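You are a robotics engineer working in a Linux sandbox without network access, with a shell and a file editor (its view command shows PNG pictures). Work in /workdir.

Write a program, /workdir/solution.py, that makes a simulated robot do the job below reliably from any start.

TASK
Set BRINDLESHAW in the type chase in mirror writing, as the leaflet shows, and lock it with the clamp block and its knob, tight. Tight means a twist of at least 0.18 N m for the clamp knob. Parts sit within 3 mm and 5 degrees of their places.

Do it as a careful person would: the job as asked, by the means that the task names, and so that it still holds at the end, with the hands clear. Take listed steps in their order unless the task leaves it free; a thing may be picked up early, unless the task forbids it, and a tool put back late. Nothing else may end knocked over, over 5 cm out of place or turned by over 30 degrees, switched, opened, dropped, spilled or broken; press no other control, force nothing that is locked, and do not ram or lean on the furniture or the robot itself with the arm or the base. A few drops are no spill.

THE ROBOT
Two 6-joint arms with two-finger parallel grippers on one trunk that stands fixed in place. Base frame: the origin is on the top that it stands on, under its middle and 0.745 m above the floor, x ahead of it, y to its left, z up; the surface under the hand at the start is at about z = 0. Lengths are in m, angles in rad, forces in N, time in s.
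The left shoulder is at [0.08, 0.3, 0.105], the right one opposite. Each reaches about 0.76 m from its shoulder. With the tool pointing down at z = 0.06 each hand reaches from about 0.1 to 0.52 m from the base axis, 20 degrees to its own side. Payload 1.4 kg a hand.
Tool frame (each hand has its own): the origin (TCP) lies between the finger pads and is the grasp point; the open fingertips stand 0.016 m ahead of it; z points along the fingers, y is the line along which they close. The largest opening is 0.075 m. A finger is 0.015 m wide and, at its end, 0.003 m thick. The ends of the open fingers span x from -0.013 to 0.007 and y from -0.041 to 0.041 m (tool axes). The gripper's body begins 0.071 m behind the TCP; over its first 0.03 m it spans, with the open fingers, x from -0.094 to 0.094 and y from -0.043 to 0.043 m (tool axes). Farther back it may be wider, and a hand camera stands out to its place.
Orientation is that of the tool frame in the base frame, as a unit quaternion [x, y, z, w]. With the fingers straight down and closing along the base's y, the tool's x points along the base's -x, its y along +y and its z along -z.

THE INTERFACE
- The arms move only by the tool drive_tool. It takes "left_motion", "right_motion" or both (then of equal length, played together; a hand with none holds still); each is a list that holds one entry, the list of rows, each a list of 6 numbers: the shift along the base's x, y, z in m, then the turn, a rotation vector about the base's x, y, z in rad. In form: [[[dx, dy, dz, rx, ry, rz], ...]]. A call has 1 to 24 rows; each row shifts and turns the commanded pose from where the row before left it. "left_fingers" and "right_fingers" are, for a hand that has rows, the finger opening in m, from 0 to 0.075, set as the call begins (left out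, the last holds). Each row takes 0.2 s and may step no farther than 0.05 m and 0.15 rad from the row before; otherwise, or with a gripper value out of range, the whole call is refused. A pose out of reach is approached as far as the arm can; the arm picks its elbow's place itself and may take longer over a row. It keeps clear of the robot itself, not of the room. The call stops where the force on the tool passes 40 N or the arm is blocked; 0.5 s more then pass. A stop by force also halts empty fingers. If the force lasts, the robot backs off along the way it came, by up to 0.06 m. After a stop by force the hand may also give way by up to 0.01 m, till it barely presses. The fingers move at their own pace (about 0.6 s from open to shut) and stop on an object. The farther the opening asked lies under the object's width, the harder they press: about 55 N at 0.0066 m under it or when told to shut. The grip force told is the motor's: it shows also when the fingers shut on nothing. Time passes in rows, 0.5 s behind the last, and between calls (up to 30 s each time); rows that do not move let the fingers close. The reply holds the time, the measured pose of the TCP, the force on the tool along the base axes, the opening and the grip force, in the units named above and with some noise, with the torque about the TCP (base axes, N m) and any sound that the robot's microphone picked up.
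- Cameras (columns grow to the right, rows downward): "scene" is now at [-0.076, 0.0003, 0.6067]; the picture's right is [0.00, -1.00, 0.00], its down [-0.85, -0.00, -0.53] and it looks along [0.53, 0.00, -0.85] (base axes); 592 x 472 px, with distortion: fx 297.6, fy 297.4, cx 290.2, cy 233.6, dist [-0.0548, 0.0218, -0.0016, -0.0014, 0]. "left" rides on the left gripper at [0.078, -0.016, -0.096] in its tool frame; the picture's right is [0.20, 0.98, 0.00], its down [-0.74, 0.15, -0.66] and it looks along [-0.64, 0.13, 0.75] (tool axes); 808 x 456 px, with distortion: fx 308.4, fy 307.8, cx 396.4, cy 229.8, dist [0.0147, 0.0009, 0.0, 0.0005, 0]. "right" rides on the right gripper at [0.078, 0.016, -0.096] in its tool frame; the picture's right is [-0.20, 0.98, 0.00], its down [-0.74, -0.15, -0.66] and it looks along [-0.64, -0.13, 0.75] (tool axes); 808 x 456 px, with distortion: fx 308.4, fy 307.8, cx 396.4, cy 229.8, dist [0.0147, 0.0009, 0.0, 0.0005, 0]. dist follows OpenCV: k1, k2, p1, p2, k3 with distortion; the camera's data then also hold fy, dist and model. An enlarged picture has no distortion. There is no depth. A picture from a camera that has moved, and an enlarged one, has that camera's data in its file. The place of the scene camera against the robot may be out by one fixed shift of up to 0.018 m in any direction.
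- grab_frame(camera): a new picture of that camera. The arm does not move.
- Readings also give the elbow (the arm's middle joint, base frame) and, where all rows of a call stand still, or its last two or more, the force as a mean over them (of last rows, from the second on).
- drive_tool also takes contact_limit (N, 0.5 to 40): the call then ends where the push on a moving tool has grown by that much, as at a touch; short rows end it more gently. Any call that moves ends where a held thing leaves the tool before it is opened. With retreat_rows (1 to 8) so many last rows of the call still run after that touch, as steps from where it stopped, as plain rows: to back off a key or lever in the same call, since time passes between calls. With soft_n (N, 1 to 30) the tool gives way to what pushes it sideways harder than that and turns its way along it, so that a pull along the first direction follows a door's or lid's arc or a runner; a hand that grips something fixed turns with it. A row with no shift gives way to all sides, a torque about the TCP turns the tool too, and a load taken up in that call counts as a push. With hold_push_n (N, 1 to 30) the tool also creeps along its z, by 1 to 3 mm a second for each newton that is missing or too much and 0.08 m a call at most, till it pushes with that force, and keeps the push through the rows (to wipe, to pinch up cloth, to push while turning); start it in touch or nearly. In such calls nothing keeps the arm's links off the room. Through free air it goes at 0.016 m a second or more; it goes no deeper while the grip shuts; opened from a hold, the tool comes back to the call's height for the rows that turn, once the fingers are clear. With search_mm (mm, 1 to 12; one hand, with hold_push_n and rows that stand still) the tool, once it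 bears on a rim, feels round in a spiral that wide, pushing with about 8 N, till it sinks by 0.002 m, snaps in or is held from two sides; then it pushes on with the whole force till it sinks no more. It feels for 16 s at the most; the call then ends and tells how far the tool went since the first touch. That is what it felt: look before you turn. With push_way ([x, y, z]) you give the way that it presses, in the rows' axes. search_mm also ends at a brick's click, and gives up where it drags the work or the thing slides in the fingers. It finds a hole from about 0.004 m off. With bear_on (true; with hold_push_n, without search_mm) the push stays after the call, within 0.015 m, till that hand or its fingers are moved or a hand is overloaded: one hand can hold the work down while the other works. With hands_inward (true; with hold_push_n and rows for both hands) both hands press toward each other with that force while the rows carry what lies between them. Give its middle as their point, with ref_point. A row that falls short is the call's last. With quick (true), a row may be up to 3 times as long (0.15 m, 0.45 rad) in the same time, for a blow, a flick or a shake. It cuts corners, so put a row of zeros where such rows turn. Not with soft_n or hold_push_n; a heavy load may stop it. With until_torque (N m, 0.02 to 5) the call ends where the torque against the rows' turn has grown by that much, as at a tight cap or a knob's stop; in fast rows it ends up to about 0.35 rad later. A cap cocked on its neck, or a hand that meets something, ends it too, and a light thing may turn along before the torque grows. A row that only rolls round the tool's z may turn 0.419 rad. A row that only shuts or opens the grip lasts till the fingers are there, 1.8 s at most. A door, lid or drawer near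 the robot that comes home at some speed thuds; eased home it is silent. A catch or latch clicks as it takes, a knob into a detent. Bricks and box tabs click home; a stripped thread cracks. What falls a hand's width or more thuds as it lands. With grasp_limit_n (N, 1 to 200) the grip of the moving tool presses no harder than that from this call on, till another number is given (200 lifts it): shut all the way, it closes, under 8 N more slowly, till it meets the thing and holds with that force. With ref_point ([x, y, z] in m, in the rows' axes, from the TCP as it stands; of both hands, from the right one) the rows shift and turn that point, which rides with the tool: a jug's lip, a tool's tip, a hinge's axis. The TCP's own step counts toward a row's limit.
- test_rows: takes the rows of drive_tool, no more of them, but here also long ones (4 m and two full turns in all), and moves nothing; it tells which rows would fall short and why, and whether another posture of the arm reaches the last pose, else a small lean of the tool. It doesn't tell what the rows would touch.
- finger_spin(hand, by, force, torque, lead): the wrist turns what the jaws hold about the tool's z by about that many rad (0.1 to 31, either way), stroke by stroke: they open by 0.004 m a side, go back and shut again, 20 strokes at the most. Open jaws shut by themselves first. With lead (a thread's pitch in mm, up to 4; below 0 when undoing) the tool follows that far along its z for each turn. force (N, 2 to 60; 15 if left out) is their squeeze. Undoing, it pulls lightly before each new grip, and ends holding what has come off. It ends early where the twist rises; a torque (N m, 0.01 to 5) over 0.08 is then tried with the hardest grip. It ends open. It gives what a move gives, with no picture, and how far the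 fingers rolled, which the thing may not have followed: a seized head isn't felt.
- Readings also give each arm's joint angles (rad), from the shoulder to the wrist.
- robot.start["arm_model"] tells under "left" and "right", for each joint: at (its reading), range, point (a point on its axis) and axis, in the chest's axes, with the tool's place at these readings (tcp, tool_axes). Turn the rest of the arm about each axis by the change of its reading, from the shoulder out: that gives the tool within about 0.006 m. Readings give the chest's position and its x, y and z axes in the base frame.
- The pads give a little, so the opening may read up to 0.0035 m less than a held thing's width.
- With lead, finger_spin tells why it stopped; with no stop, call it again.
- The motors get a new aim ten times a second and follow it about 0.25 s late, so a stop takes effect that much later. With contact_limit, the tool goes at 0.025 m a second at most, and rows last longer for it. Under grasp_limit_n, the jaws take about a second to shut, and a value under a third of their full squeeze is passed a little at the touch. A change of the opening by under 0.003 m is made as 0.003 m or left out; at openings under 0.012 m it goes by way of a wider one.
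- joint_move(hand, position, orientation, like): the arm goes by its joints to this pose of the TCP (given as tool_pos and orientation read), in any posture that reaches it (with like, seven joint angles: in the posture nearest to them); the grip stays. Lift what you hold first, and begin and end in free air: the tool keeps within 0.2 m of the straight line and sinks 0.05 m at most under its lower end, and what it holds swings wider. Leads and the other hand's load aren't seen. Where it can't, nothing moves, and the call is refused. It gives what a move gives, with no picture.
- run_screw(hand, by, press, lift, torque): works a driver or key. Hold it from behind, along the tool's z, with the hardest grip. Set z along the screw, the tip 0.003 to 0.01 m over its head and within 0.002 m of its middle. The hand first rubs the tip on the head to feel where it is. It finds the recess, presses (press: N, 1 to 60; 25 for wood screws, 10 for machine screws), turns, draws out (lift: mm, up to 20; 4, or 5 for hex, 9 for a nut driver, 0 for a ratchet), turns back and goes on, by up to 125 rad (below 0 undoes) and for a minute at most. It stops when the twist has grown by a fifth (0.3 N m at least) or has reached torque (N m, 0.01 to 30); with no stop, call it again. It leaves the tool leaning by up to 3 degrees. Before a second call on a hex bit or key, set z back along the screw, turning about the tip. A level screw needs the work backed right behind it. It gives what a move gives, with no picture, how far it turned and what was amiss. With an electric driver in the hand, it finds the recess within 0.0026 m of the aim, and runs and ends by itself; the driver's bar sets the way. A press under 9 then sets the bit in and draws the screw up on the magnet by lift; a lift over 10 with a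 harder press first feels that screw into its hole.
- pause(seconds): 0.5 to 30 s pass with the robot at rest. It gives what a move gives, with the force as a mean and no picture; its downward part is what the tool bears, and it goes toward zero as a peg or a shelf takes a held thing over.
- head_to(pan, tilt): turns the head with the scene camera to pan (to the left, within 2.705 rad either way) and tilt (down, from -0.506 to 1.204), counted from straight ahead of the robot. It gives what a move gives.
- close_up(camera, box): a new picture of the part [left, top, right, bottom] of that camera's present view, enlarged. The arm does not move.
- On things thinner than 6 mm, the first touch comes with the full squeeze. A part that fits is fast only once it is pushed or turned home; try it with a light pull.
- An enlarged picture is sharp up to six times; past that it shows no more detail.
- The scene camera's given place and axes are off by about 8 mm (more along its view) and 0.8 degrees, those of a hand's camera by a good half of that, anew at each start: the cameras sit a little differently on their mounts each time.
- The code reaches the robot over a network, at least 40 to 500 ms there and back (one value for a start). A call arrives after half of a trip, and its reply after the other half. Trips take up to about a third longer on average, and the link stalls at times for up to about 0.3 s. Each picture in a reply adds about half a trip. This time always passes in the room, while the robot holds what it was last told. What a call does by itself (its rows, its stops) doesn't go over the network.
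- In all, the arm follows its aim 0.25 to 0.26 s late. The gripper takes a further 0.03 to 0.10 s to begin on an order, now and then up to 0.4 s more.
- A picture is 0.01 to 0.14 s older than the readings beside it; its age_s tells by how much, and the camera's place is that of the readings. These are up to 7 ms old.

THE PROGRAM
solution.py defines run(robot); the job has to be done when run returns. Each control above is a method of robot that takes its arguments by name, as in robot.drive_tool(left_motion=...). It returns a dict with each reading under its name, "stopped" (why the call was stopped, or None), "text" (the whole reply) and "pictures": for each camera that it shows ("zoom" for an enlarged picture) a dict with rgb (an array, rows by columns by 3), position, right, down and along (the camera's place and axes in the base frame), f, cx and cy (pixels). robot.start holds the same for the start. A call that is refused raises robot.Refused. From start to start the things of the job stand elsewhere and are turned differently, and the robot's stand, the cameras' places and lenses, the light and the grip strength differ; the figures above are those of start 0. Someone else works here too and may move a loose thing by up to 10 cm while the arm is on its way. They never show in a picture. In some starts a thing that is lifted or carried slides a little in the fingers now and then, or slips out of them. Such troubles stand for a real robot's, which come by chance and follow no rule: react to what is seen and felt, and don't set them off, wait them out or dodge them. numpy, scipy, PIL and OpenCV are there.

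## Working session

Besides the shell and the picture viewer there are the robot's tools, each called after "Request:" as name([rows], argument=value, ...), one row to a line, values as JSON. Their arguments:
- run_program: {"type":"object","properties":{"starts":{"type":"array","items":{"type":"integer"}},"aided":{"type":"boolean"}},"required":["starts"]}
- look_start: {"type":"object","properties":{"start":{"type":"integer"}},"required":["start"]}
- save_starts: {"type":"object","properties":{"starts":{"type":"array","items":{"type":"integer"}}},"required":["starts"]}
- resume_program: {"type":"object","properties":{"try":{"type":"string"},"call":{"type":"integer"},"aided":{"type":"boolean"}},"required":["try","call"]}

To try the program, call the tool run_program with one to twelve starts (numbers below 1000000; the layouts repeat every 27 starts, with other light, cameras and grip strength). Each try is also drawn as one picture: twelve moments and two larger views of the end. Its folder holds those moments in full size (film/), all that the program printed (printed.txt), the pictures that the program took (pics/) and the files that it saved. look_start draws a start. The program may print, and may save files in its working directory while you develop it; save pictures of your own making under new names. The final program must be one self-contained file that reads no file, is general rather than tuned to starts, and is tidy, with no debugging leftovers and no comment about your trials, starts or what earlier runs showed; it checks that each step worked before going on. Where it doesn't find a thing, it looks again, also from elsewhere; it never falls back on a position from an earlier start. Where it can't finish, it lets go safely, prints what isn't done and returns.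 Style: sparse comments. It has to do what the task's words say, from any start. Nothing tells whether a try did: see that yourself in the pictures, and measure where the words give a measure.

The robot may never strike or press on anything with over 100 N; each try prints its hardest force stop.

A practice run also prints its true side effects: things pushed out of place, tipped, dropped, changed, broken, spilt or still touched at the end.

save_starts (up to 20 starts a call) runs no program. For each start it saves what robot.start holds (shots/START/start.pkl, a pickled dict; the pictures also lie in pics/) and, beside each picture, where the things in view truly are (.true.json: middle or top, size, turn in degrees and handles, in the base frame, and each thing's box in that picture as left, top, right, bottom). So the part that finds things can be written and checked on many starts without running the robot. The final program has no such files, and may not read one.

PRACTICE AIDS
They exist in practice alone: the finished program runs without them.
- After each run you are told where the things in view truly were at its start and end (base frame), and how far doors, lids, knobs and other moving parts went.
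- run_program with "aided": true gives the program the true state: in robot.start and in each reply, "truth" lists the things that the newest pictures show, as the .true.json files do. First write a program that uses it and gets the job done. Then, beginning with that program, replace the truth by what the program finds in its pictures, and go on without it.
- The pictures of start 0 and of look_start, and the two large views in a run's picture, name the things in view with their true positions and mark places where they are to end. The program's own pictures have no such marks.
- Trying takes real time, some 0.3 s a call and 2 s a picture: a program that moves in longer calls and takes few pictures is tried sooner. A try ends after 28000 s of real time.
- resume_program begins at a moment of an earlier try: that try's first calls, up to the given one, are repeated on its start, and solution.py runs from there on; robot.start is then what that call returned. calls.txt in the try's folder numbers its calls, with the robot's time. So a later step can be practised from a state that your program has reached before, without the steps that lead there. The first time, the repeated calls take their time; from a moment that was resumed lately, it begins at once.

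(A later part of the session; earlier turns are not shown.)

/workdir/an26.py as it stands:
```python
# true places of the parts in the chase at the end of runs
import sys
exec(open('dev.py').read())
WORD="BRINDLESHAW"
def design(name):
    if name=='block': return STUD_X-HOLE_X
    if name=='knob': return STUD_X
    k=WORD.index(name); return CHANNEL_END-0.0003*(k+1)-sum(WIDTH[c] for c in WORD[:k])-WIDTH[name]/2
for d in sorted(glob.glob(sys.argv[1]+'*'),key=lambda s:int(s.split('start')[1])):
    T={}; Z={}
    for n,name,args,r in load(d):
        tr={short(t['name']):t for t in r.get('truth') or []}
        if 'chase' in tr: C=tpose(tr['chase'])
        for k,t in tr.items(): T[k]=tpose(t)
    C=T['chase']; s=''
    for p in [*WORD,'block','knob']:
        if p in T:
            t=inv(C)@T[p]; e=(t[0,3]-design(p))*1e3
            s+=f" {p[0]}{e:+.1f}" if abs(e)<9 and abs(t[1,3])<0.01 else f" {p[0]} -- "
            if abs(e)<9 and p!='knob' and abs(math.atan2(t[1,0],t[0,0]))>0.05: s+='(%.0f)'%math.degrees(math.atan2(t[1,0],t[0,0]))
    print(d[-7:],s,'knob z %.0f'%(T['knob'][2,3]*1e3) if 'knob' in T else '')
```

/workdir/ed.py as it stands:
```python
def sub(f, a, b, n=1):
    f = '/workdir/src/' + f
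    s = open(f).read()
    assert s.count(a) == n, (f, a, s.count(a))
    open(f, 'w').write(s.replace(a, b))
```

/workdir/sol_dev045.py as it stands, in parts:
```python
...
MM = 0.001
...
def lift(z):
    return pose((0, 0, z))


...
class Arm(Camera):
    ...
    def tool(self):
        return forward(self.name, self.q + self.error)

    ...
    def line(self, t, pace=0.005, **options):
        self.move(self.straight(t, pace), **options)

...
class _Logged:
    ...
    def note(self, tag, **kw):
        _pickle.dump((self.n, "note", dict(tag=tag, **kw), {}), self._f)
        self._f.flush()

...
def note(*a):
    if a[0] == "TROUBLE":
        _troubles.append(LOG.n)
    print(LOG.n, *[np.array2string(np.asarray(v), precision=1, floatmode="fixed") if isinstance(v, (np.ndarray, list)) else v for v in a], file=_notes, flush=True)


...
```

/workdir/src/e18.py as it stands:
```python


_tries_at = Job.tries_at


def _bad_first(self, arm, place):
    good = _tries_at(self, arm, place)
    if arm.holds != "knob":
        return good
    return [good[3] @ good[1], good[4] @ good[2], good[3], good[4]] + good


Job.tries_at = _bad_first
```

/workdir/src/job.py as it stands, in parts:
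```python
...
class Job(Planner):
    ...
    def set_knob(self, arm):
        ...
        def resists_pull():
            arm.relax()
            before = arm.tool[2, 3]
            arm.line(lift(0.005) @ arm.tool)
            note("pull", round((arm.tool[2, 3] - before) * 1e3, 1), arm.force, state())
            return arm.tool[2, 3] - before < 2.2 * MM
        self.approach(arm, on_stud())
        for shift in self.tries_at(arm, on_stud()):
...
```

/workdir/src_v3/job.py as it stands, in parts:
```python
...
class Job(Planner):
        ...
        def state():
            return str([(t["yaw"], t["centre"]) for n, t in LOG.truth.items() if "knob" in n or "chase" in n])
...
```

Request:
run_program(starts=[250,255,256,257], aided=true)

```text
start 250: the program ran to its end; ended at 1408 s after 846 calls; force stops 0; side effects: none; picture: runs/046_start250/film.png
truly, at the start (base frame, m): type chase middle [0.243, 0.211, 0.02], turned -82.0 degrees; letter b type middle [0.131, -0.079, 0.016], turned -87.0 degrees; letter i type middle [0.2, 0.485, 0.016], turned -74.0 degrees; letter n type middle [0.129, -0.029, 0.016], turned -87.0 degrees; letter d type middle [0.182, -0.026, 0.016], turned -87.0 degrees; letter l type middle [0.185, -0.076, 0.016], turned -87.0 degrees; letter e type middle [0.231, 0.571, 0.016], turned -74.0 degrees; letter s type middle [0.18, 0.024, 0.016], turned -87.0 degrees; letter a type middle [0.186, 0.533, 0.016], turned -74.0 degrees; clamp block middle [0.427, 0.262, 0.011], turned -117.0 degrees; clamp knob middle [0.379, 0.164, 0.009], turned 48.0 degrees; leaflet middle [0.588, 0.197, 0.133], turned -89.0 degrees; left type tray middle [0.226, 0.492, 0.006], turned -74.0 degrees; letter c type middle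 [0.187, -0.126, 0.016], turned -87.0 degrees; letter t type middle [0.245, 0.523, 0.016], turned -74.0 degrees; right type tray middle [0.157, -0.052, 0.006], turned -87.0 degrees
truly, at the end (base frame, m): type chase middle [0.243, 0.211, 0.02], turned -82.0 degrees; letter b type middle [0.257, 0.106, 0.024], turned -82.0 degrees; letter r type middle [0.256, 0.12, 0.024], turned -82.0 degrees; letter i type middle [0.254, 0.132, 0.024], turned -82.0 degrees; letter n type middle [0.252, 0.145, 0.024], turned -82.0 degrees; letter d type middle [0.25, 0.16, 0.024], turned -82.0 degrees; letter l type middle [0.248, 0.174, 0.024], turned -82.0 degrees; letter e type middle [0.246, 0.187, 0.024], turned -82.0 degrees; letter s type middle [0.244, 0.2, 0.024], turned -82.0 degrees; letter h type middle [0.242, 0.215, 0.024], turned -82.0 degrees; letter a type middle [0.24, 0.231, 0.024], turned -82.0 degrees; letter w type middle [0.237, 0.25, 0.024], turned -82.0 degrees; clamp block middle [0.232, 0.292, 0.022], turned -82.0 degrees; clamp knob middle [0.23, 0.307, 0.042], turned -38.0 degrees; left type tray middle [0.226, 0.492, 0.006], turned -74.0 degrees; letter c type middle [0.187, -0.126, 0.016], turned -87.0 degrees
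BRINDLESHAW is set and the knob is tight.
real seconds 1215 cpu 70 calls 846 troubles at [435]

start 255: the program ran to its end; ended at 1341 s after 863 calls; force stops 0; side effects: none; picture: runs/046_start255/film.png
truly, at the start (base frame, m): type chase middle [0.183, 0.163, 0.02], turned -99.0 degrees; letter b type middle [0.132, -0.146, 0.016], turned -90.0 degrees; letter r type middle [0.179, 0.449, 0.016], turned -121.0 degrees; letter i type middle [0.171, 0.541, 0.016], turned -121.0 degrees; letter n type middle [0.132, -0.096, 0.016], turned -90.0 degrees; letter d type middle [0.186, -0.096, 0.016], turned -90.0 degrees; letter l type middle [0.186, -0.146, 0.016], turned -90.0 degrees; letter e type middle [0.256, 0.578, 0.016], turned -121.0 degrees; letter s type middle [0.186, -0.046, 0.016], turned -90.0 degrees; letter h type middle [0.205, 0.492, 0.016], turned -121.0 degrees; letter a type middle [0.196, 0.584, 0.016], turned -121.0 degrees; letter w type middle [0.146, 0.498, 0.016], turned -121.0 degrees; clamp block middle [0.388, 0.33, 0.011], turned -108.0 degrees; clamp knob middle [0.305, 0.061, 0.009], turned 63.0 degrees; leaflet middle [0.548, 0.276, 0.133], turned -96.0 degrees; letter c type middle [0.185, -0.196, 0.016], turned -90.0 degrees
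truly, at the end (base frame, m): type chase middle [0.183, 0.163, 0.02], turned -100.0 degrees; letter b type middle [0.166, 0.059, 0.024], turned -100.0 degrees; letter r type middle [0.168, 0.073, 0.024], turned -100.0 degrees; letter i type middle [0.17, 0.085, 0.024], turned -100.0 degrees; letter n type middle [0.172, 0.097, 0.024], turned -100.0 degrees; letter d type middle [0.175, 0.113, 0.024], turned -100.0 degrees; letter l type middle [0.177, 0.127, 0.024], turned -100.0 degrees; letter e type middle [0.179, 0.14, 0.024], turned -100.0 degrees; letter s type middle [0.181, 0.153, 0.024], turned -100.0 degrees; letter h type middle [0.184, 0.168, 0.024], turned -100.0 degrees; letter a type middle [0.187, 0.184, 0.024], turned -100.0 degrees; letter w type middle [0.19, 0.203, 0.024], turned -100.0 degrees; clamp block middle [0.197, 0.244, 0.022], turned -100.0 degrees; clamp knob middle [0.199, 0.259, 0.042], turned -40.0 degrees; left type tray middle [0.194, 0.527, 0.006], turned -121.0 degrees; letter c type middle [0.185, -0.196, 0.016], turned -90.0 degrees
BRINDLESHAW is set and the knob is tight.
real seconds 1226 cpu 66 calls 863 troubles at []

start 256: the program ran to its end; ended at 1767 s after 985 calls; force stops 0; side effects: none; picture: runs/046_start256/film.png
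truly, at the start (base frame, m): type chase middle [0.173, 0.123, 0.02], turned -2.0 degrees; letter b type middle [0.162, -0.086, 0.016], turned -111.0 degrees; letter r type middle [0.343, 0.352, 0.016], turned -71.0 degrees; letter i type middle [0.267, 0.405, 0.016], turned -71.0 degrees; letter n type middle [0.179, -0.04, 0.016], turned -111.0 degrees; letter d type middle [0.23, -0.059, 0.016], turned -111.0 degrees; letter l type middle [0.212, -0.105, 0.016], turned -111.0 degrees; letter s type middle [0.248, -0.012, 0.016], turned -111.0 degrees; letter h type middle [0.327, 0.399, 0.016], turned -71.0 degrees; letter w type middle [0.284, 0.358, 0.016], turned -71.0 degrees; clamp block middle [0.296, 0.23, 0.011], turned 143.0 degrees; clamp knob middle [0.376, 0.059, 0.009], turned 51.0 degrees; leaflet middle [0.532, 0.305, 0.133], turned -92.0 degrees; left type tray middle [0.293, 0.414, 0.006], turned -71.0 degrees; letter t type middle [0.31, 0.447, 0.016], turned -71.0 degrees; letter c type middle [0.195, -0.152, 0.016], turned -111.0 degrees
truly, at the end (base frame, m): type chase middle [0.173, 0.123, 0.02], turned -2.0 degrees; letter b type middle [0.279, 0.119, 0.024], turned -2.0 degrees; letter r type middle [0.264, 0.119, 0.024], turned -2.0 degrees; letter i type middle [0.252, 0.12, 0.024], turned -2.0 degrees; letter n type middle [0.24, 0.12, 0.024], turned -2.0 degrees; letter d type middle [0.224, 0.121, 0.024], turned -2.0 degrees; letter l type middle [0.21, 0.122, 0.024], turned -2.0 degrees; letter e type middle [0.197, 0.123, 0.024], turned -2.0 degrees; letter s type middle [0.183, 0.123, 0.024], turned -2.0 degrees; letter h type middle [0.169, 0.124, 0.024], turned -2.0 degrees; letter a type middle [0.153, 0.124, 0.024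], turned -2.0 degrees; letter w type middle [0.133, 0.125, 0.024], turned -3.0 degrees; clamp block middle [0.091, 0.127, 0.022], turned -3.0 degrees; clamp knob middle [0.076, 0.127, 0.042], turned -152.0 degrees; letter t type middle [0.31, 0.447, 0.016], turned -71.0 degrees; left type tray middle [0.293, 0.414, 0.006], turned -71.0 degrees
BRINDLESHAW is set and the knob is tight.
real seconds 1484 cpu 122 calls 985 troubles at [71, 632, 640]

start 257: the program ran to its end; ended at 1151 s after 756 calls; force stops 0; side effects: none; picture: runs/046_start257/film.png
truly, at the start (base frame, m): type chase middle [0.188, -0.101, 0.02], turned 163.0 degrees; letter b type middle [0.244, -0.454, 0.016], turned -88.0 degrees; letter r type middle [0.229, 0.03, 0.016], turned -89.0 degrees; letter i type middle [0.173, 0.104, 0.016], turned -89.0 degrees; letter n type middle [0.242, -0.404, 0.016], turned -88.0 degrees; letter d type middle [0.296, -0.403, 0.016], turned -88.0 degrees; letter l type middle [0.298, -0.453, 0.016], turned -88.0 degrees; letter e type middle [0.225, 0.18, 0.016], turned -89.0 degrees; letter s type middle [0.295, -0.353, 0.016], turned -88.0 degrees; letter h type middle [0.227, 0.08, 0.016], turned -89.0 degrees; letter a type middle [0.172, 0.154, 0.016], turned -89.0 degrees; letter w type middle [0.174, 0.054, 0.016], turned -89.0 degrees; clamp block middle [0.408, -0.263, 0.011], turned 85.0 degrees; letter c type middle [0.3, -0.503, 0.016], turned -88.0 degrees; right type tray middle [0.27, -0.429, 0.006], turned -88.0 degrees; letter t type middle [0.226, 0.13, 0.016], turned -89.0 degrees
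truly, at the end (base frame, m): type chase middle [0.188, -0.1, 0.02], turned 163.0 degrees; letter b type middle [0.087, -0.069, 0.024], turned 162.0 degrees; letter r type middle [0.1, -0.074, 0.024], turned 162.0 degrees; letter i type middle [0.112, -0.077, 0.024], turned 162.0 degrees; letter n type middle [0.124, -0.081, 0.024], turned 162.0 degrees; letter d type middle [0.139, -0.085, 0.024], turned 162.0 degrees; letter l type middle [0.152, -0.089, 0.024], turned 162.0 degrees; letter e type middle [0.165, -0.093, 0.024], turned 162.0 degrees; letter s type middle [0.178, -0.097, 0.024], turned 162.0 degrees; letter h type middle [0.192, -0.101, 0.024], turned 163.0 degrees; letter a type middle [0.208, -0.107, 0.024], turned 163.0 degrees; letter w type middle [0.227, -0.113, 0.024], turned 163.0 degrees; clamp block middle [0.267, -0.125, 0.022], turned 163.0 degrees; clamp knob middle [0.28, -0.129, 0.042], turned -155.0 degrees; right type tray middle [0.27, -0.429, 0.006], turned -88.0 degrees; letter c type middle [0.3, -0.503, 0.016], turned -88.0 degrees
BRINDLESHAW is set and the knob is tight.
real seconds 1010 cpu 76 calls 756 troubles at []
```

```bash
cd /workdir; for f in runs/046_start*/notes.txt; do echo $f; grep -E "knob down| pull|TROUBLE|SET knob|SET block" $f | cut -c1-150; done; python3 an26.py runs/046_
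```

```text
runs/046_start250/notes.txt
435 TROUBLE Stopped('stopped in row 6 (left hand): the held thing left the tool; the commanded pose is now the measured one')
556 SET block [ 0.3  0.5 -0.4  0.5  0.0 -0.0]
580 knob down [-3.7 -4.0 -2.1] [(-82.0, [0.243, 0.211, 0.02]), (-5.0, [0.223, 0.311, 0.049])]
583 pull 5.2 [-0.6 -0.3 -2.9] [(-82.0, [0.243, 0.211, 0.02]), (-65.0, [0.227, 0.312, 0.054])]
601 knob down [ 3.4  3.9 -1.9] [(-82.0, [0.243, 0.211, 0.02]), (-5.0, [0.232, 0.305, 0.049])]
604 pull 5.4 [ 0.0 -0.7 -2.3] [(-82.0, [0.243, 0.211, 0.02]), (-65.0, [0.234, 0.306, 0.055])]
613 knob down [-1.7 -2.4 -2.2] [(-82.0, [0.243, 0.211, 0.02]), (-5.0, [0.225, 0.309, 0.048])]
616 pull 4.9 [ 0.4  0.0 -2.6] [(-82.0, [0.243, 0.211, 0.02]), (-65.0, [0.228, 0.311, 0.053])]
629 knob down [ 1.3  2.1 -2.5] [(-82.0, [0.243, 0.211, 0.02]), (-5.0, [0.23, 0.307, 0.048])]
632 pull 0.1 [ 1.7  0.8 -8.6] [(-82.0, [0.243, 0.211, 0.02]), (-65.0, [0.23, 0.307, 0.048])]
635 SET knob [  2.1   0.1   4.9   0.6  -0.1 -27.5]
runs/046_start255/notes.txt
484 SET block [ 0.6  0.2  0.7  0.4  0.2 -0.3]
503 knob down [-3.5 -2.5 -1.5] [(-99.0, [0.183, 0.163, 0.02]), (-11.0, [0.196, 0.263, 0.048])]
506 pull 4.4 [ 0.2  0.3 -1.8] [(-99.0, [0.183, 0.163, 0.02]), (-61.0, [0.2, 0.263, 0.054])]
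517 knob down [ 4.3  3.2 -1.7] [(-99.0, [0.183, 0.163, 0.02]), (-11.0, [0.201, 0.255, 0.048])]
520 pull 5.4 [ 0.6 -0.3 -1.3] [(-99.0, [0.183, 0.163, 0.02]), (-60.0, [0.203, 0.254, 0.054])]
532 knob down [-1.9 -0.9 -1.4] [(-99.0, [0.183, 0.163, 0.02]), (-11.0, [0.198, 0.262, 0.048])]
535 pull 4.7 [ 0.3  0.9 -1.8] [(-99.0, [0.183, 0.163, 0.02]), (-55.0, [0.2, 0.261, 0.054])]
542 knob down [ 1.0  1.2 -2.3] [(-99.0, [0.183, 0.163, 0.02]), (-5.0, [0.199, 0.258, 0.048])]
545 pull 0.3 [ 4.0  1.0 -7.4] [(-99.0, [0.183, 0.163, 0.02]), (-54.0, [0.199, 0.258, 0.048])]
548 SET knob [  1.6   0.4   5.6   0.4  -0.0 -15.8]
runs/046_start256/notes.txt
71 TROUBLE Stopped('stopped in row 6 (left hand): the held thing left the tool; the commanded pose is now the measured one')
591 SET block [ 1.7  0.2  1.1  0.6  0.5 -0.4]
619 knob down [ 4.2 -3.2 -0.8] [(-2.0, [0.173, 0.123, 0.02]), (168.0, [0.081, 0.122, 0.049])]
622 pull 2.1 [ 0.1 -1.7 -0.8] [(-2.0, [0.173, 0.123, 0.02]), (108.0, [0.078, 0.12, 0.05])]
625 SET knob [ 3.9 -1.9  5.9  0.7 -0.3 65.0]
632 TROUBLE Trouble('knob is not where it was')
640 TROUBLE Trouble('knob1 lies elsewhere')
703 knob down [-5.3 -2.3 -1.9] [(-2.0, [0.173, 0.123, 0.02]), (-123.0, [0.07, 0.124, 0.048])]
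706 pull 5.7 [-0.6  1.1 -1.7] [(-2.0, [0.173, 0.123, 0.02]), (-172.0, [0.069, 0.127, 0.054])]
715 knob down [ 4.4  1.5 -1.6] [(-2.0, [0.173, 0.123, 0.02]), (-122.0, [0.079, 0.127, 0.048])]
718 pull 5.2 [ 0.6  0.9 -0.9] [(-2.0, [0.173, 0.123, 0.02]), (-172.0, [0.079, 0.127, 0.054])]
731 knob down [-3.9 -2.0 -1.4] [(-2.0, [0.173, 0.123, 0.02]), (-122.0, [0.071, 0.124, 0.048])]
734 pull 5.2 [-0.7  0.0 -2.4] [(-2.0, [0.173, 0.123, 0.02]), (-172.0, [0.069, 0.127, 0.053])]
748 knob down [ 1.2  1.1 -1.6] [(-2.0, [0.173, 0.123, 0.02]), (-122.0, [0.076, 0.127, 0.048])]
751 pull 0.4 [ 0.6 -1.4 -6.7] [(-2.0, [0.173, 0.123, 0.02]), (-172.0, [0.076, 0.127, 0.048])]
754 SET knob [  1.0   0.8   6.0   0.6   0.3 -34.7]
runs/046_start257/notes.txt
582 SET block [ 0.5  0.0  1.2 -0.3  0.3 -0.2]
604 knob down [ 1.4  3.7 -2.1] [(163.0, [0.188, -0.101, 0.02]), (-120.0, [0.276, -0.134, 0.048])]
607 pull 5.0 [-0.2  0.5 -1.5] [(163.0, [0.188, -0.101, 0.02]), (110.0, [0.28, -0.13, 0.053])]
618 knob down [-2.6 -4.6 -1.8] [(163.0, [0.188, -0.101, 0.02]), (-121.0, [0.283, -0.127, 0.049])]
621 pull 5.4 [ 0.2  0.9 -1.5] [(163.0, [0.188, -0.101, 0.02]), (110.0, [0.284, -0.125, 0.054])]
628 knob down [ 0.6  2.4 -2.1] [(163.0, [0.188, -0.101, 0.02]), (-120.0, [0.277, -0.133, 0.048])]
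631 pull 4.6 [ 0.2  0.3 -1.5] [(163.0, [0.188, -0.101, 0.02]), (110.0, [0.281, -0.129, 0.053])]
644 knob down [-2.5 -3.6 -1.9] [(163.0, [0.188, -0.101, 0.02]), (-120.0, [0.282, -0.128, 0.049])]
647 pull 0.4 [-2.6 -0.9 -9.0] [(163.0, [0.188, -0.1, 0.02]), (146.0, [0.28, -0.129, 0.048])]
650 SET knob [  -2.1   -0.2    6.2   -0.2   -0.4 -136.8]
tart250  B-0.3 R+0.0 I+0.1 N-0.0 D+0.7 L+0.9 E+1.0 S+1.8 H+1.6 A+2.0 W+2.3 b+0.7 k+0.6 knob z 33
tart255  B-0.9 R-0.7 I-0.5 N+0.3 D-0.1 L+0.0 E+0.1 S+1.0 H+0.6 A+0.9 W+1.2 b+0.2 k+0.2 knob z 33
tart256  B-0.2 R-0.8 I-0.6 N+0.4 D+0.3 L+0.5 E+0.8 S+0.8 H+1.6 A+2.2 W+1.7 b+0.4 k+0.4 knob z 33
tart257  B-0.6 R-0.2 I-0.2 N+0.1 D+0.5 L+1.2 E+0.8 S+1.2 H+1.6 A+1.1 W+0.7 b-0.4 k+1.0 knob z 33
```

```bash
cd /workdir; cat > p206.py <<'EOF'
from ed import sub
sub('job.py','''            arm.line(lift(0.005) @ arm.tool)
            note("pull", round((arm.tool[2, 3] - before) * 1e3, 1), arm.force, state())
            return arm.tool[2, 3] - before < 2.2 * MM
''','''            for _ in range(2):
                arm.line(lift(0.005) @ arm.tool)
                note("pull", round((arm.tool[2, 3] - before) * 1e3, 1), arm.force, state())
            return arm.tool[2, 3] - before < 2.2 * MM
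''')
EOF
python3 p206.py; ./build.sh plan.py job.py e18.py; sed -n '/^6[01][0-9] /p;/^62[0-5] /p' runs/046_start256/notes.txt | grep -vE "truth|follow|held" | cut -c1-160 | tail -14
```

```text
602 at grasp [-0.2 -1.3 -0.5 -0.1 -0.1  0.2] [-0.2  0.5  2.3 -2.4  0.9  3.0]
603 gripped 0.0267 49.2
605 route right 0 20 [np.float64(0.061), np.float64(0.023)]
610 settle [ 1.0  0.3 -1.2] [ 0.2 -0.9 -5.5  4.8 -4.9 -0.2]
611 settle [0.2 0.1 0.4] [ 0.7 -3.1  5.7 -6.8  0.9  4.4]
613 IN CHASE [ 4.4 -3.7 10.6] [ 0.4 -0.2  0.8]
614 settle [ 0.5  0.0 -1.0] [ 1.9  0.3 -5.4  5.4  1.3 -2.3]
615 settle [-0.6  0.2  0.5] [-2.4 -0.9  3.0 -2.9 -2.5 -1.7]
616 settle [ 0.6  0.2 -0.7] [ 0.6 -1.2 -1.4  2.2 -2.0 -0.8]
618 IN CHASE [ 4.3 -3.2  9.2] [ 0.3 -2.4 -0.2]
619 knob down [ 4.2 -3.2 -0.8] [(-2.0, [0.173, 0.123, 0.02]), (168.0, [0.081, 0.122, 0.049])]
622 pull 2.1 [ 0.1 -1.7 -0.8] [(-2.0, [0.173, 0.123, 0.02]), (108.0, [0.078, 0.12, 0.05])]
625 SET knob [ 3.9 -1.9  5.9  0.7 -0.3 65.0]
625 route right 0 34 [np.float64(0.027), np.float64(0.077)]
```

Request:
run_program(starts=[256,258,259,260,261,262], aided=true)

```text
start 256: the program ran to its end; ended at 1588 s after 934 calls; force stops 0; side effects: none; picture: runs/047_start256/film.png
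truly, at the start (base frame, m): type chase middle [0.173, 0.123, 0.02], turned -2.0 degrees; letter b type middle [0.162, -0.086, 0.016], turned -111.0 degrees; letter r type middle [0.343, 0.352, 0.016], turned -71.0 degrees; letter i type middle [0.267, 0.405, 0.016], turned -71.0 degrees; letter n type middle [0.179, -0.04, 0.016], turned -111.0 degrees; letter d type middle [0.23, -0.059, 0.016], turned -111.0 degrees; letter l type middle [0.212, -0.105, 0.016], turned -111.0 degrees; letter s type middle [0.248, -0.012, 0.016], turned -111.0 degrees; letter h type middle [0.327, 0.399, 0.016], turned -71.0 degrees; letter w type middle [0.284, 0.358, 0.016], turned -71.0 degrees; clamp block middle [0.296, 0.23, 0.011], turned 143.0 degrees; clamp knob middle [0.376, 0.059, 0.009], turned 51.0 degrees; leaflet middle [0.532, 0.305, 0.133], turned -92.0 degrees; left type tray middle [0.293, 0.414, 0.006], turned -71.0 degrees; letter t type middle [0.31, 0.447, 0.016], turned -71.0 degrees; letter c type middle [0.195, -0.152, 0.016], turned -111.0 degrees
truly, at the end (base frame, m): type chase middle [0.173, 0.123, 0.02], turned -2.0 degrees; letter b type middle [0.278, 0.119, 0.024], turned -2.0 degrees; letter r type middle [0.264, 0.12, 0.024], turned -2.0 degrees; letter i type middle [0.252, 0.12, 0.024], turned -2.0 degrees; letter n type middle [0.239, 0.12, 0.024], turned -2.0 degrees; letter d type middle [0.224, 0.121, 0.024], turned -2.0 degrees; letter l type middle [0.21, 0.121, 0.024], turned -2.0 degrees; letter e type middle [0.197, 0.122, 0.024], turned -2.0 degrees; letter s type middle [0.183, 0.122, 0.024], turned -2.0 degrees; letter h type middle [0.168, 0.123, 0.024], turned -2.0 degrees; letter a type middle [0.152, 0.123, 0.024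], turned -2.0 degrees; letter w type middle [0.132, 0.124, 0.024], turned -3.0 degrees; clamp block middle [0.091, 0.126, 0.022], turned -2.0 degrees; clamp knob middle [0.076, 0.126, 0.042], turned 130.0 degrees; letter t type middle [0.31, 0.447, 0.016], turned -71.0 degrees; left type tray middle [0.293, 0.414, 0.006], turned -71.0 degrees
BRINDLESHAW is set and the knob is tight.
real seconds 1259 cpu 69 calls 934 troubles at [517]

start 258: the program ran to its end; ended at 1595 s after 914 calls; force stops 0; side effects: none; picture: runs/047_start258/film.png
truly, at the start (base frame, m): type chase middle [0.151, 0.075, 0.02], turned -100.0 degrees; letter b type middle [0.312, -0.317, 0.016], turned -56.0 degrees; letter r type middle [0.271, 0.319, 0.016], turned -95.0 degrees; letter n type middle [0.284, -0.276, 0.016], turned -56.0 degrees; letter d type middle [0.329, -0.246, 0.016], turned -56.0 degrees; letter l type middle [0.357, -0.287, 0.016], turned -56.0 degrees; letter s type middle [0.301, -0.204, 0.016], turned -56.0 degrees; letter h type middle [0.275, 0.369, 0.016], turned -95.0 degrees; letter w type middle [0.219, 0.349, 0.016], turned -95.0 degrees; clamp block middle [0.402, 0.206, 0.011], turned 151.0 degrees; clamp knob middle [0.353, 0.143, 0.009], turned -129.0 degrees; letter c type middle [0.385, -0.329, 0.016], turned -56.0 degrees; right type tray middle [0.321, -0.281, 0.006], turned -56.0 degrees; letter t type middle [0.28, 0.419, 0.016], turned -95.0 degrees; left type tray middle [0.251, 0.396, 0.006], turned -95.0 degrees; leaflet middle [0.576, 0.062, 0.133], turned -89.0 degrees
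truly, at the end (base frame, m): type chase middle [0.151, 0.075, 0.02], turned -100.0 degrees; letter b type middle [0.133, -0.029, 0.024], turned -100.0 degrees; letter r type middle [0.135, -0.015, 0.024], turned -100.0 degrees; letter i type middle [0.137, -0.003, 0.024], turned -100.0 degrees; letter n type middle [0.139, 0.009, 0.024], turned -100.0 degrees; letter d type middle [0.142, 0.025, 0.024], turned -99.0 degrees; letter l type middle [0.144, 0.039, 0.024], turned -99.0 degrees; letter e type middle [0.147, 0.052, 0.024], turned -99.0 degrees; letter s type middle [0.149, 0.066, 0.024], turned -99.0 degrees; letter h type middle [0.152, 0.08, 0.024], turned -100.0 degrees; letter a type middle [0.154, 0.096, 0.024], turned -100.0 degrees; letter w type middle [0.158, 0.115, 0.024], turned -100.0 degrees; clamp block middle [0.165, 0.155, 0.022], turned -100.0 degrees; clamp knob middle [0.168, 0.171, 0.042], turned -112.0 degrees; letter t type middle [0.28, 0.419, 0.016], turned -95.0 degrees; left type tray middle [0.251, 0.396, 0.006], turned -95.0 degrees
BRINDLESHAW is set and the knob is tight.
real seconds 1146 cpu 68 calls 914 troubles at []

start 259: the program ran to its end; ended at 1252 s after 802 calls; force stops 0; side effects: none; picture: runs/047_start259/film.png
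truly, at the start (base frame, m): type chase middle [0.226, -0.178, 0.02], turned -96.0 degrees; letter b type middle [0.117, -0.544, 0.016], turned -75.0 degrees; letter r type middle [0.251, 0.057, 0.016], turned -112.0 degrees; letter i type middle [0.23, 0.147, 0.016], turned -112.0 degrees; letter n type middle [0.103, -0.496, 0.016], turned -75.0 degrees; letter d type middle [0.156, -0.481, 0.016], turned -75.0 degrees; letter l type middle [0.169, -0.53, 0.016], turned -75.0 degrees; letter e type middle [0.308, 0.196, 0.016], turned -112.0 degrees; letter s type middle [0.143, -0.433, 0.016], turned -75.0 degrees; letter h type middle [0.27, 0.103, 0.016], turned -112.0 degrees; letter a type middle [0.248, 0.193, 0.016], turned -112.0 degrees; letter w type middle [0.211, 0.101, 0.016], turned -112.0 degrees; clamp block middle [0.408, -0.015, 0.011], turned 142.0 degrees; clamp knob middle [0.449, -0.453, 0.009], turned -21.0 degrees; leaflet middle [0.56, -0.2, 0.133], turned -89.0 degrees; letter t type middle [0.289, 0.15, 0.016], turned -112.0 degrees
truly, at the end (base frame, m): type chase middle [0.225, -0.178, 0.02], turned -96.0 degrees; letter b type middle [0.214, -0.283, 0.024], turned -96.0 degrees; letter r type middle [0.216, -0.269, 0.024], turned -96.0 degrees; letter i type middle [0.217, -0.257, 0.024], turned -96.0 degrees; letter n type middle [0.218, -0.244, 0.024], turned -96.0 degrees; letter d type middle [0.22, -0.229, 0.024], turned -96.0 degrees; letter l type middle [0.221, -0.215, 0.024], turned -96.0 degrees; letter e type middle [0.223, -0.202, 0.024], turned -96.0 degrees; letter s type middle [0.224, -0.188, 0.024], turned -96.0 degrees; letter h type middle [0.226, -0.174, 0.024], turned -96.0 degrees; letter a type middle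 [0.227, -0.157, 0.024], turned -96.0 degrees; letter w type middle [0.23, -0.137, 0.024], turned -95.0 degrees; clamp block middle [0.234, -0.097, 0.022], turned -96.0 degrees; clamp knob middle [0.235, -0.082, 0.042], turned 48.0 degrees; right type tray middle [0.136, -0.513, 0.006], turned -75.0 degrees; letter c type middle [0.182, -0.578, 0.016], turned -75.0 degrees
BRINDLESHAW is set and the knob is tight.
real seconds 972 cpu 68 calls 802 troubles at [176, 566, 573]

start 260: the program ran to its end; ended at 1093 s after 702 calls; force stops 0; side effects: none; picture: runs/047_start260/film.png
truly, at the start (base frame, m): type chase middle [0.216, -0.021, 0.02], turned 109.0 degrees; letter b type middle [0.222, -0.314, 0.016], turned -99.0 degrees; letter r type middle [0.371, 0.262, 0.016], turned -74.0 degrees; letter i type middle [0.299, 0.32, 0.016], turned -74.0 degrees; letter n type middle [0.23, -0.265, 0.016], turned -99.0 degrees; letter d type middle [0.283, -0.274, 0.016], turned -99.0 degrees; letter l type middle [0.275, -0.323, 0.016], turned -99.0 degrees; letter e type middle [0.331, 0.407, 0.016], turned -74.0 degrees; letter s type middle [0.291, -0.224, 0.016], turned -99.0 degrees; letter h type middle [0.358, 0.31, 0.016], turned -74.0 degrees; letter a type middle [0.286, 0.368, 0.016], turned -74.0 degrees; letter w type middle [0.313, 0.272, 0.016], turned -74.0 degrees; clamp block middle [0.288, 0.149, 0.011], turned -152.0 degrees; clamp knob middle [0.414, -0.05, 0.009], turned 1.0 degrees; letter t type middle [0.345, 0.359, 0.016], turned -74.0 degrees; left type tray middle [0.325, 0.327, 0.006], turned -74.0 degrees
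truly, at the end (base frame, m): type chase middle [0.216, -0.02, 0.02], turned 109.0 degrees; letter b type middle [0.181, 0.079, 0.024], turned 109.0 degrees; letter r type middle [0.186, 0.066, 0.024], turned 109.0 degrees; letter i type middle [0.19, 0.055, 0.024], turned 109.0 degrees; letter n type middle [0.194, 0.043, 0.024], turned 109.0 degrees; letter d type middle [0.199, 0.028, 0.024], turned 109.0 degrees; letter l type middle [0.204, 0.015, 0.024], turned 109.0 degrees; letter e type middle [0.208, 0.002, 0.024], turned 109.0 degrees; letter s type middle [0.212, -0.011, 0.024], turned 109.0 degrees; letter h type middle [0.217, -0.025, 0.024], turned 109.0 degrees; letter a type middle [0.222, -0.04, 0.024], turned 109.0 degrees; letter w type middle [0.229, -0.059, 0.024], turned 109.0 degrees; clamp block middle [0.242, -0.098, 0.022], turned 109.0 degrees; clamp knob middle [0.247, -0.112, 0.042], turned -71.0 degrees; letter c type middle [0.267, -0.372, 0.016], turned -99.0 degrees; right type tray middle [0.253, -0.294, 0.006], turned -99.0 degrees
BRINDLESHAW is set and the knob is tight.
real seconds 873 cpu 57 calls 702 troubles at []

start 261: the program ran to its end; ended at 975 s after 632 calls; force stops 0; side effects: none; picture: runs/047_start261/film.png
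truly, at the start (base frame, m): type chase middle [0.245, -0.218, 0.02], turned 124.0 degrees; letter b type middle [0.202, 0.132, 0.016], turned 79.0 degrees; letter r type middle [0.06, -0.459, 0.016], turned 94.0 degrees; letter i type middle [0.119, -0.53, 0.016], turned 94.0 degrees; letter n type middle [0.192, 0.083, 0.016], turned 79.0 degrees; letter d type middle [0.139, 0.094, 0.016], turned 79.0 degrees; letter l type middle [0.149, 0.143, 0.016], turned 79.0 degrees; letter e type middle [0.07, -0.608, 0.016], turned 94.0 degrees; letter s type middle [0.129, 0.045, 0.016], turned 79.0 degrees; letter h type middle [0.064, -0.508, 0.016], turned 94.0 degrees; letter a type middle [0.122, -0.58, 0.016], turned 94.0 degrees; letter w type middle [0.116, -0.48, 0.016], turned 94.0 degrees; clamp knob middle [0.06, -0.094, 0.009], turned -91.0 degrees; letter c type middle [0.159, 0.192, 0.016], turned 79.0 degrees; right type tray middle [0.17, 0.113, 0.006], turned 79.0 degrees; left type tray middle [0.092, -0.532, 0.006], turned 94.0 degrees
truly, at the end (base frame, m): type chase middle [0.244, -0.218, 0.02], turned 124.0 degrees; letter b type middle [0.185, -0.131, 0.024], turned 124.0 degrees; letter r type middle [0.193, -0.143, 0.024], turned 124.0 degrees; letter i type middle [0.2, -0.153, 0.024], turned 124.0 degrees; letter n type middle [0.207, -0.163, 0.024], turned 124.0 degrees; letter d type middle [0.216, -0.176, 0.024], turned 124.0 degrees; letter l type middle [0.223, -0.187, 0.024], turned 124.0 degrees; letter e type middle [0.231, -0.198, 0.024], turned 124.0 degrees; letter s type middle [0.239, -0.21, 0.024], turned 124.0 degrees; letter h type middle [0.247, -0.221, 0.024], turned 124.0 degrees; letter a type middle [0.256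, -0.235, 0.024], turned 124.0 degrees; letter w type middle [0.268, -0.251, 0.024], turned 124.0 degrees; clamp block middle [0.291, -0.286, 0.022], turned 125.0 degrees; clamp knob middle [0.299, -0.298, 0.042], turned 15.0 degrees; left type tray middle [0.092, -0.532, 0.006], turned 94.0 degrees; letter t type middle [0.067, -0.558, 0.016], turned 94.0 degrees
BRINDLESHAW is set and the knob is tight.
real seconds 835 cpu 53 calls 632 troubles at []

start 262: the program ran to its end; ended at 1358 s after 714 calls; force stops 0; side effects: none; picture: runs/047_start262/film.png
truly, at the start (base frame, m): type chase middle [0.237, -0.241, 0.02], turned -129.0 degrees; letter b type middle [0.177, -0.527, 0.016], turned -115.0 degrees; letter r type middle [0.373, -0.022, 0.016], turned -87.0 degrees; letter i type middle [0.316, 0.051, 0.016], turned -87.0 degrees; letter n type middle [0.198, -0.482, 0.016], turned -115.0 degrees; letter d type middle [0.247, -0.505, 0.016], turned -115.0 degrees; letter l type middle [0.226, -0.55, 0.016], turned -115.0 degrees; letter e type middle [0.367, 0.128, 0.016], turned -87.0 degrees; letter h type middle [0.371, 0.028, 0.016], turned -87.0 degrees; letter a type middle [0.314, 0.101, 0.016], turned -87.0 degrees; letter w type middle [0.318, 0.001, 0.016], turned -87.0 degrees; clamp block middle [0.108, -0.01, 0.011], turned 132.0 degrees; clamp knob middle [0.412, -0.427, 0.009], turned 138.0 degrees; letter t type middle [0.369, 0.078, 0.016], turned -87.0 degrees; leaflet middle [0.575, -0.114, 0.133], turned -93.0 degrees; left type tray middle [0.343, 0.052, 0.006], turned -87.0 degrees
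truly, at the end (base frame, m): type chase middle [0.237, -0.241, 0.02], turned -128.0 degrees; letter b type middle [0.171, -0.324, 0.024], turned -128.0 degrees; letter r type middle [0.18, -0.313, 0.024], turned -128.0 degrees; letter i type middle [0.188, -0.304, 0.024], turned -128.0 degrees; letter n type middle [0.196, -0.293, 0.024], turned -128.0 degrees; letter d type middle [0.205, -0.281, 0.024], turned -128.0 degrees; letter l type middle [0.214, -0.27, 0.024], turned -128.0 degrees; letter e type middle [0.222, -0.26, 0.024], turned -128.0 degrees; letter s type middle [0.231, -0.25, 0.024], turned -128.0 degrees; letter h type middle [0.24, -0.238, 0.024], turned -128.0 degrees; letter a type middle [0.25, -0.225, 0.024], turned -128.0 degrees; letter w type middle [0.262, -0.209, 0.024], turned -128.0 degrees; clamp block middle [0.288, -0.178, 0.022], turned -128.0 degrees; clamp knob middle [0.297, -0.166, 0.042], turned -20.0 degrees; right type tray middle [0.212, -0.516, 0.006], turned -115.0 degrees; letter c type middle [0.204, -0.595, 0.016], turned -115.0 degrees
BRINDLESHAW is set and the knob is tight.
real seconds 1032 cpu 58 calls 714 troubles at []
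```

```bash
cd /workdir; for f in runs/047_start*/notes.txt; do echo $f; grep -E "knob down| pull|TROUBLE|SET knob|SET block|LIMIT|WRONG|OVERRULED" $f | sed -E 's/\[\(.*\), \(/ (/' | cut -c1-110; done; python3 an26.py runs/047_
```

```text
runs/047_start256/notes.txt
517 TROUBLE Stopped('stopped in row 6 (left hand): the held thing left the tool; the commanded pose is now the
574 SET block [1.3 0.3 0.5 0.6 0.3 0.2]
608 knob down [ 4.1 -2.2 -0.8]  (162.0, [0.081, 0.123, 0.049])]
611 pull 4.0 [-1.0 -0.1 -0.6]  (103.0, [0.079, 0.122, 0.052])]
612 pull 5.7 [ 0.0 -1.4 -1.4]  (103.0, [0.079, 0.121, 0.054])]
631 knob down [-4.0  2.0 -0.8]  (163.0, [0.073, 0.127, 0.048])]
634 pull 4.7 [ 0.6 -3.3 -1.8]  (103.0, [0.072, 0.129, 0.053])]
635 pull 6.6 [-0.5 -1.2 -2.3]  (103.0, [0.072, 0.128, 0.055])]
653 knob down [ 1.8 -3.0 -1.0]  (163.0, [0.079, 0.122, 0.049])]
656 pull 3.7 [ 0.3 -2.0 -1.5]  (104.0, [0.077, 0.122, 0.052])]
657 pull 6.7 [ 0.7 -2.4 -1.8]  (104.0, [0.077, 0.123, 0.055])]
678 knob down [-2.0  1.2 -1.4]  (163.0, [0.076, 0.126, 0.048])]
681 pull 7.0 [-1.0  0.3  0.1]  (162.0, [0.076, 0.127, 0.055])]
682 pull 11.2 [ 0.1 -1.6 -1.7]  (162.0, [0.075, 0.126, 0.059])]
706 knob down [-0.1 -1.4 -0.6]  (164.0, [0.077, 0.124, 0.049])]
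709 pull -0.1 [-1.0 -4.7 -6.7]  (106.0, [0.076, 0.126, 0.048])]
710 pull -0.1 [-1.1 -2.4 -4.4]  (106.0, [0.076, 0.126, 0.048])]
713 SET knob [ 2.6  1.2  5.5  0.5 -0.5 61.8]
runs/047_start258/notes.txt
641 SET block [1.7 0.5 0.4 0.6 0.3 0.0]
660 knob down [ 5.0 -0.5 -1.2]  (-76.0, [0.166, 0.165, 0.049])]
663 pull 5.1 [-1.6  1.1 -1.1]  (-136.0, [0.162, 0.166, 0.053])]
664 pull 10.0 [-0.1 -0.5 -1.4]  (-136.0, [0.162, 0.166, 0.058])]
676 knob down [-5.2  1.4 -1.2]  (-76.0, [0.169, 0.174, 0.048])]
679 pull 4.6 [ 0.3  1.0 -2.0]  (-136.0, [0.169, 0.172, 0.053])]
680 pull 9.6 [-0.5 -1.1 -1.2]  (-136.0, [0.17, 0.172, 0.058])]
693 knob down [ 3.2 -0.3 -1.2]  (-76.0, [0.167, 0.167, 0.048])]
696 pull 4.3 [ 0.4  0.2 -0.8]  (-135.0, [0.163, 0.167, 0.053])]
697 pull 10.6 [-1.6  1.2 -2.2]  (-135.0, [0.163, 0.166, 0.059])]
708 knob down [-3.1 -0.5 -1.2]  (-76.0, [0.167, 0.173, 0.048])]
711 pull 0.4 [ 0.4  0.6 -9.2]  (-84.0, [0.168, 0.171, 0.048])]
712 pull 0.4 [ 0.8 -1.2 -8.0]  (-84.0, [0.168, 0.171, 0.048])]
715 SET knob [ -1.5   0.4   5.5   0.3  -0.8 151.2]
runs/047_start259/notes.txt
176 TROUBLE Trouble('N cannot be set from here')
566 TROUBLE Trouble('block is not under the hand')
573 TROUBLE Trouble('block lies elsewhere')
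609 SET block [ 1.8 -0.3  1.5  1.1  0.0  0.1]
642 knob down [ 4.0 -1.3 -1.0]  (139.0, [0.234, -0.087, 0.048])]
645 pull 3.8 [-0.2 -0.3 -1.5]  (10.0, [0.233, -0.08, 0.052])]
646 pull 8.2 [ 0.1  0.7 -1.4]  (10.0, [0.233, -0.08, 0.056])]
658 knob down [-5.2  1.5 -1.4]  (140.0, [0.238, -0.078, 0.048])]
661 pull 3.9 [-0.2  0.6 -1.8]  (10.0, [0.238, -0.075, 0.052])]
662 pull 7.1 [ 1.5  0.3 -1.9]  (10.0, [0.238, -0.075, 0.055])]
675 knob down [ 2.7 -0.1 -1.2]  (140.0, [0.235, -0.085, 0.048])]
678 pull 0.4 [-0.8  1.4 -7.2]  (15.0, [0.236, -0.082, 0.048])]
679 pull 0.4 [ 0.1  2.2 -6.4]  (16.0, [0.236, -0.082, 0.048])]
682 SET knob [  2.2   1.6   6.5   0.4  -1.5 169.5]
runs/047_start260/notes.txt
543 SET block [-1.8  0.2  1.5 -1.1  0.3 -0.0]
570 knob down [-3.1  3.6 -1.6]  (-37.0, [0.244, -0.117, 0.048])]
573 pull 3.3 [ 0.4  0.5 -2.1]  (-168.0, [0.241, -0.112, 0.051])]
574 pull 7.7 [-1.8  1.2 -0.8]  (-169.0, [0.241, -0.114, 0.056])]
587 knob down [ 1.1 -1.8 -2.5]  (-39.0, [0.248, -0.112, 0.048])]
590 pull 0.8 [-0.5  1.1 -7.7]  (-170.0, [0.248, -0.112, 0.048])]
591 pull 0.7 [-0.8 -0.6 -8.0]  (-170.0, [0.248, -0.112, 0.048])]
594 SET knob [ -1.6   0.7   6.1  -0.4   1.3 127.1]
runs/047_start261/notes.txt
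55    truth card [  2.7 107.3  -0.0  95.5] WRONG
449 SET block [ 0.8 -0.2  1.7 -0.4  0.4  0.4]
477 knob down [-3.9  1.4 -2.8]  (49.0, [0.3, -0.303, 0.048])]
480 pull 4.6 [ 0.4 -0.3 -1.9]  (-11.0, [0.299, -0.302, 0.053])]
481 pull 8.5 [-0.4 -0.1 -1.7]  (-11.0, [0.299, -0.302, 0.057])]
494 knob down [ 3.7 -1.7 -2.7]  (49.0, [0.298, -0.295, 0.049])]
497 pull 4.8 [-0.6 -0.6 -1.3]  (-10.0, [0.299, -0.294, 0.053])]
498 pull 9.7 [-0.2  0.1 -2.5]  (-10.0, [0.299, -0.294, 0.058])]
510 knob down [-2.3  2.0 -2.7]  (49.0, [0.299, -0.302, 0.048])]
513 pull 5.0 [ 1.1  0.1 -1.8]  (-11.0, [0.298, -0.302, 0.053])]
514 pull 8.9 [ 0.6 -0.3 -1.6]  (-11.0, [0.299, -0.302, 0.058])]
525 knob down [ 1.3 -0.9 -2.6]  (48.0, [0.299, -0.298, 0.048])]
528 pull 0.6 [-0.9 -0.6 -5.2]  (-13.0, [0.299, -0.298, 0.048])]
529 pull 0.6 [-1.5  0.7 -5.7]  (-13.0, [0.299, -0.298, 0.048])]
532 SET knob [ -0.4   0.5   7.0  -0.6   0.1 -45.0]
runs/047_start262/notes.txt
550 SET block [ 0.1  0.2  0.7  0.5 -0.2 -0.1]
574 knob down [ 4.2 -1.3 -1.6]  (141.0, [0.293, -0.169, 0.048])]
577 pull 0.2 [-1.7  0.5 -9.1]  (10.0, [0.297, -0.166, 0.048])]
578 pull 0.2 [ 0.2 -0.3 -8.1]  (10.0, [0.297, -0.166, 0.048])]
581 SET knob [ 1.3  0.4  6.2  0.5 -0.3 48.6]
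tart256  B-1.2 R-0.9 I-0.6 N-0.6 D+0.3 L+0.6 E+0.8 S+0.8 H+0.7 A+1.2 W+0.8 b+0.4 k+0.5 knob z 33
tart258  B-0.7 R-0.5 I-0.4 N+0.5 D+0.0 L+0.2 E+0.1 S-0.0 H+0.6 A+1.0 W+1.2 b+1.2 k+0.0 knob z 33
tart259  B-0.7 R-0.5 I-0.2 N-0.2 D+0.5 L+0.7 E+0.9 S+0.8 H+1.6 A+1.1 W+0.5 b+1.0 k+1.0 knob z 33
tart260  B-1.3 R-0.8 I-0.2 N+0.1 D+0.1 L+0.5 E+0.2 S+0.6 H+0.6 A+1.4 W+0.7 b+0.2 k+0.4 knob z 33
tart261  B-1.2 R-1.2 I-1.1 N-0.3 D-0.3 L+1.0 E+0.6 S+0.2 H+1.5 A+1.4 W+1.0 b-0.2 k+0.4 knob z 33
tart262  B-0.2 R-0.1 I+0.2 N-0.4 D+0.5 L+0.5 E+1.0 S+1.6 H+1.5 A+1.6 W+1.2 b+1.4 k+1.5 knob z 33
```

```bash
cd /workdir; grep -n -i "card" runs/047_start261/notes.txt | cut -c1-140 | head -20; echo; awk '$1>=168 && $1<=200' runs/047_start259/notes.txt | grep -vE "settle|verify" | cut -c1-130 | head -40; echo; awk '$1>=556 && $1<=584' runs/047_start259/notes.txt | grep -vE "settle|verify" | cut -c1-130 | head -40
```

```text
3:5 verify scene card 0.98 0.95 53 [ 1.3 -1.2 -0.3 -2.1  1.2  0.2]
4:5 NEW card
46:16 verify scene card 0.78 0.7 144 [ 2.3 -1.1  1.2 -0.4  0.1 -0.1]
130:50 verify scene card 0.77 0.69 144 [-2.2 -0.9  0.5 -0.5  0.1  0.1]
134:55 verify scene card 0.64 0.97 55 [-0.9 11.0 -1.2  0.1 -0.1  3.0]
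135:55 MOVED 2391 card
136:55    truth card [  2.7 107.3  -0.0  95.5] WRONG

168 at grasp [ 0.8 -0.4 -0.2 -0.2 -0.1 -0.2] [-0.5 -1.2 -1.0 -0.2  0.5 -1.4]
169 gripped 0.02 49.3
171 held N 1 0.74 63 [ 1.5 -0.6 -1.6  0.4  0.1  0.4]
171 grip low, front 12.1 0.5
171 route right 0 28 [np.float64(0.065), np.float64(0.051)]
175 follow chase 0.86 0.96 284 [ 1.1 -2.1 -1.6 -0.1 -0.4  0.2]
175    truth chase [  0.9 -13.5  -0.3   0.7] 
176 held N 1 0.67 63 [-0.5  0.2  1.3  0.2 -1.2  0.0]
176 grip low, front 10.8 -1.2
176 TROUBLE Trouble('N cannot be set from here')
177 grip low, front 10.8 -1.2
177 route right 0 42 [np.float64(0.051), np.float64(0.134)]
181 held N 1 0.68 63 [ 0.2 -0.0 -0.8  0.1  0.9 -0.0]
187    truth N [ 1.3 10.1 -0.1  0.9] 
187 direct N right 0.01 [3.1 0.0 0.0]
187 route right 0 41 [np.float64(0.132), np.float64(0.126)]
190    truth N [ 0.5 11.0 -0.1  0.7] 
193 follow N 0.72 0.73 121 [ 0.2  0.7 -0.8  0.1  0.5  0.5]
193    truth N [ 1.0 10.9 -0.1  0.9] 
196 follow N 0.71 0.73 121 [-0.1  0.3 -0.2  0.1  0.4  0.2]
196    truth N [ 1.2 10.9 -0.1  1.0] 
197 at grasp [-1.0 -1.5  0.7  0.1 -0.5 -0.2] [-0.0 -2.8  0.7 -1.0  0.0  2.5]
198 gripped 0.02 49.2
200 held N 1 0.79 73 [-0.3 -0.0 -0.6 -0.2  0.5  0.1]
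200 grip low, front 11.4 2.1
200 route right 0 37 [np.float64(0.127), np.float64(0.07)]

560 follow chase 0.79 0.77 466 [ 0.1  0.9 -0.1  0.0  0.0  0.0]
560    truth chase [ -0.2 -14.4  -0.4   1.0] 
560 follow W 0.9 0.9 93 [ 0.1 -0.4 -1.5 -0.2  0.3 -0.1]
560    truth W [ -0.8 -14.1   0.1   1.6] 
560 misjudged 0.4
560 SET W [-0.7  0.5  0.2  0.9  0.3  0.5]
560 direct block right 0.72 [ 3.1 -0.0 -0.5]
560 route right 0 30 [np.float64(0.103), np.float64(0.05)]
563 follow block 0.94 0.92 148 [-1.7  1.9 -1.7  0.3  0.7 -0.0]
563    truth block [16.8  5.2 -0.6  0.9] 
566 follow block 0.34 0.38 143 [-1.3  1.4 -0.9  0.3 -0.2 -0.1]
566 TROUBLE Trouble('block is not under the hand')
569 direct block right 1.02 [ 3.1 -0.0 -0.5]
569 route right 0 1 [np.float64(0.052), np.float64(0.05)]
571 follow block 0.25 0.35 118 [ 0.3  1.6  0.4  0.1 -0.4 -0.3]
573 contrast 1.63
573 MOVED 1866 block
573    truth block [17.2  3.8 -0.0  1.3] 
573 TROUBLE Trouble('block lies elsewhere')
575 direct block right 0.0 [3.1 0.0 0.0]
575 route right 0 5 [np.float64(0.049), np.float64(0.071)]
577 follow block 0.92 0.89 102 [ 0.0  0.3  1.2 -0.1 -0.0  0.1]
577    truth block [17.1  4.3 -0.0  1.5] 
580 follow block 0.94 0.92 115 [ 1.5 -0.4 -1.8 -0.3  0.4  0.5]
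580    truth block [18.7  4.9 -0.1  1.5] 
582 follow block 0.94 0.95 120 [ 0.2 -0.4  0.1  0.0  0.4 -0.0]
582    truth block [19.2  4.7 -0.1  1.5] 
583 at grasp [-0.5 -0.5 -1.0 -0.2  0.2  0.1] [-0.2  2.9 -4.0  2.8 -1.4  3.1]
584 gripped 0.0203 48.7
```

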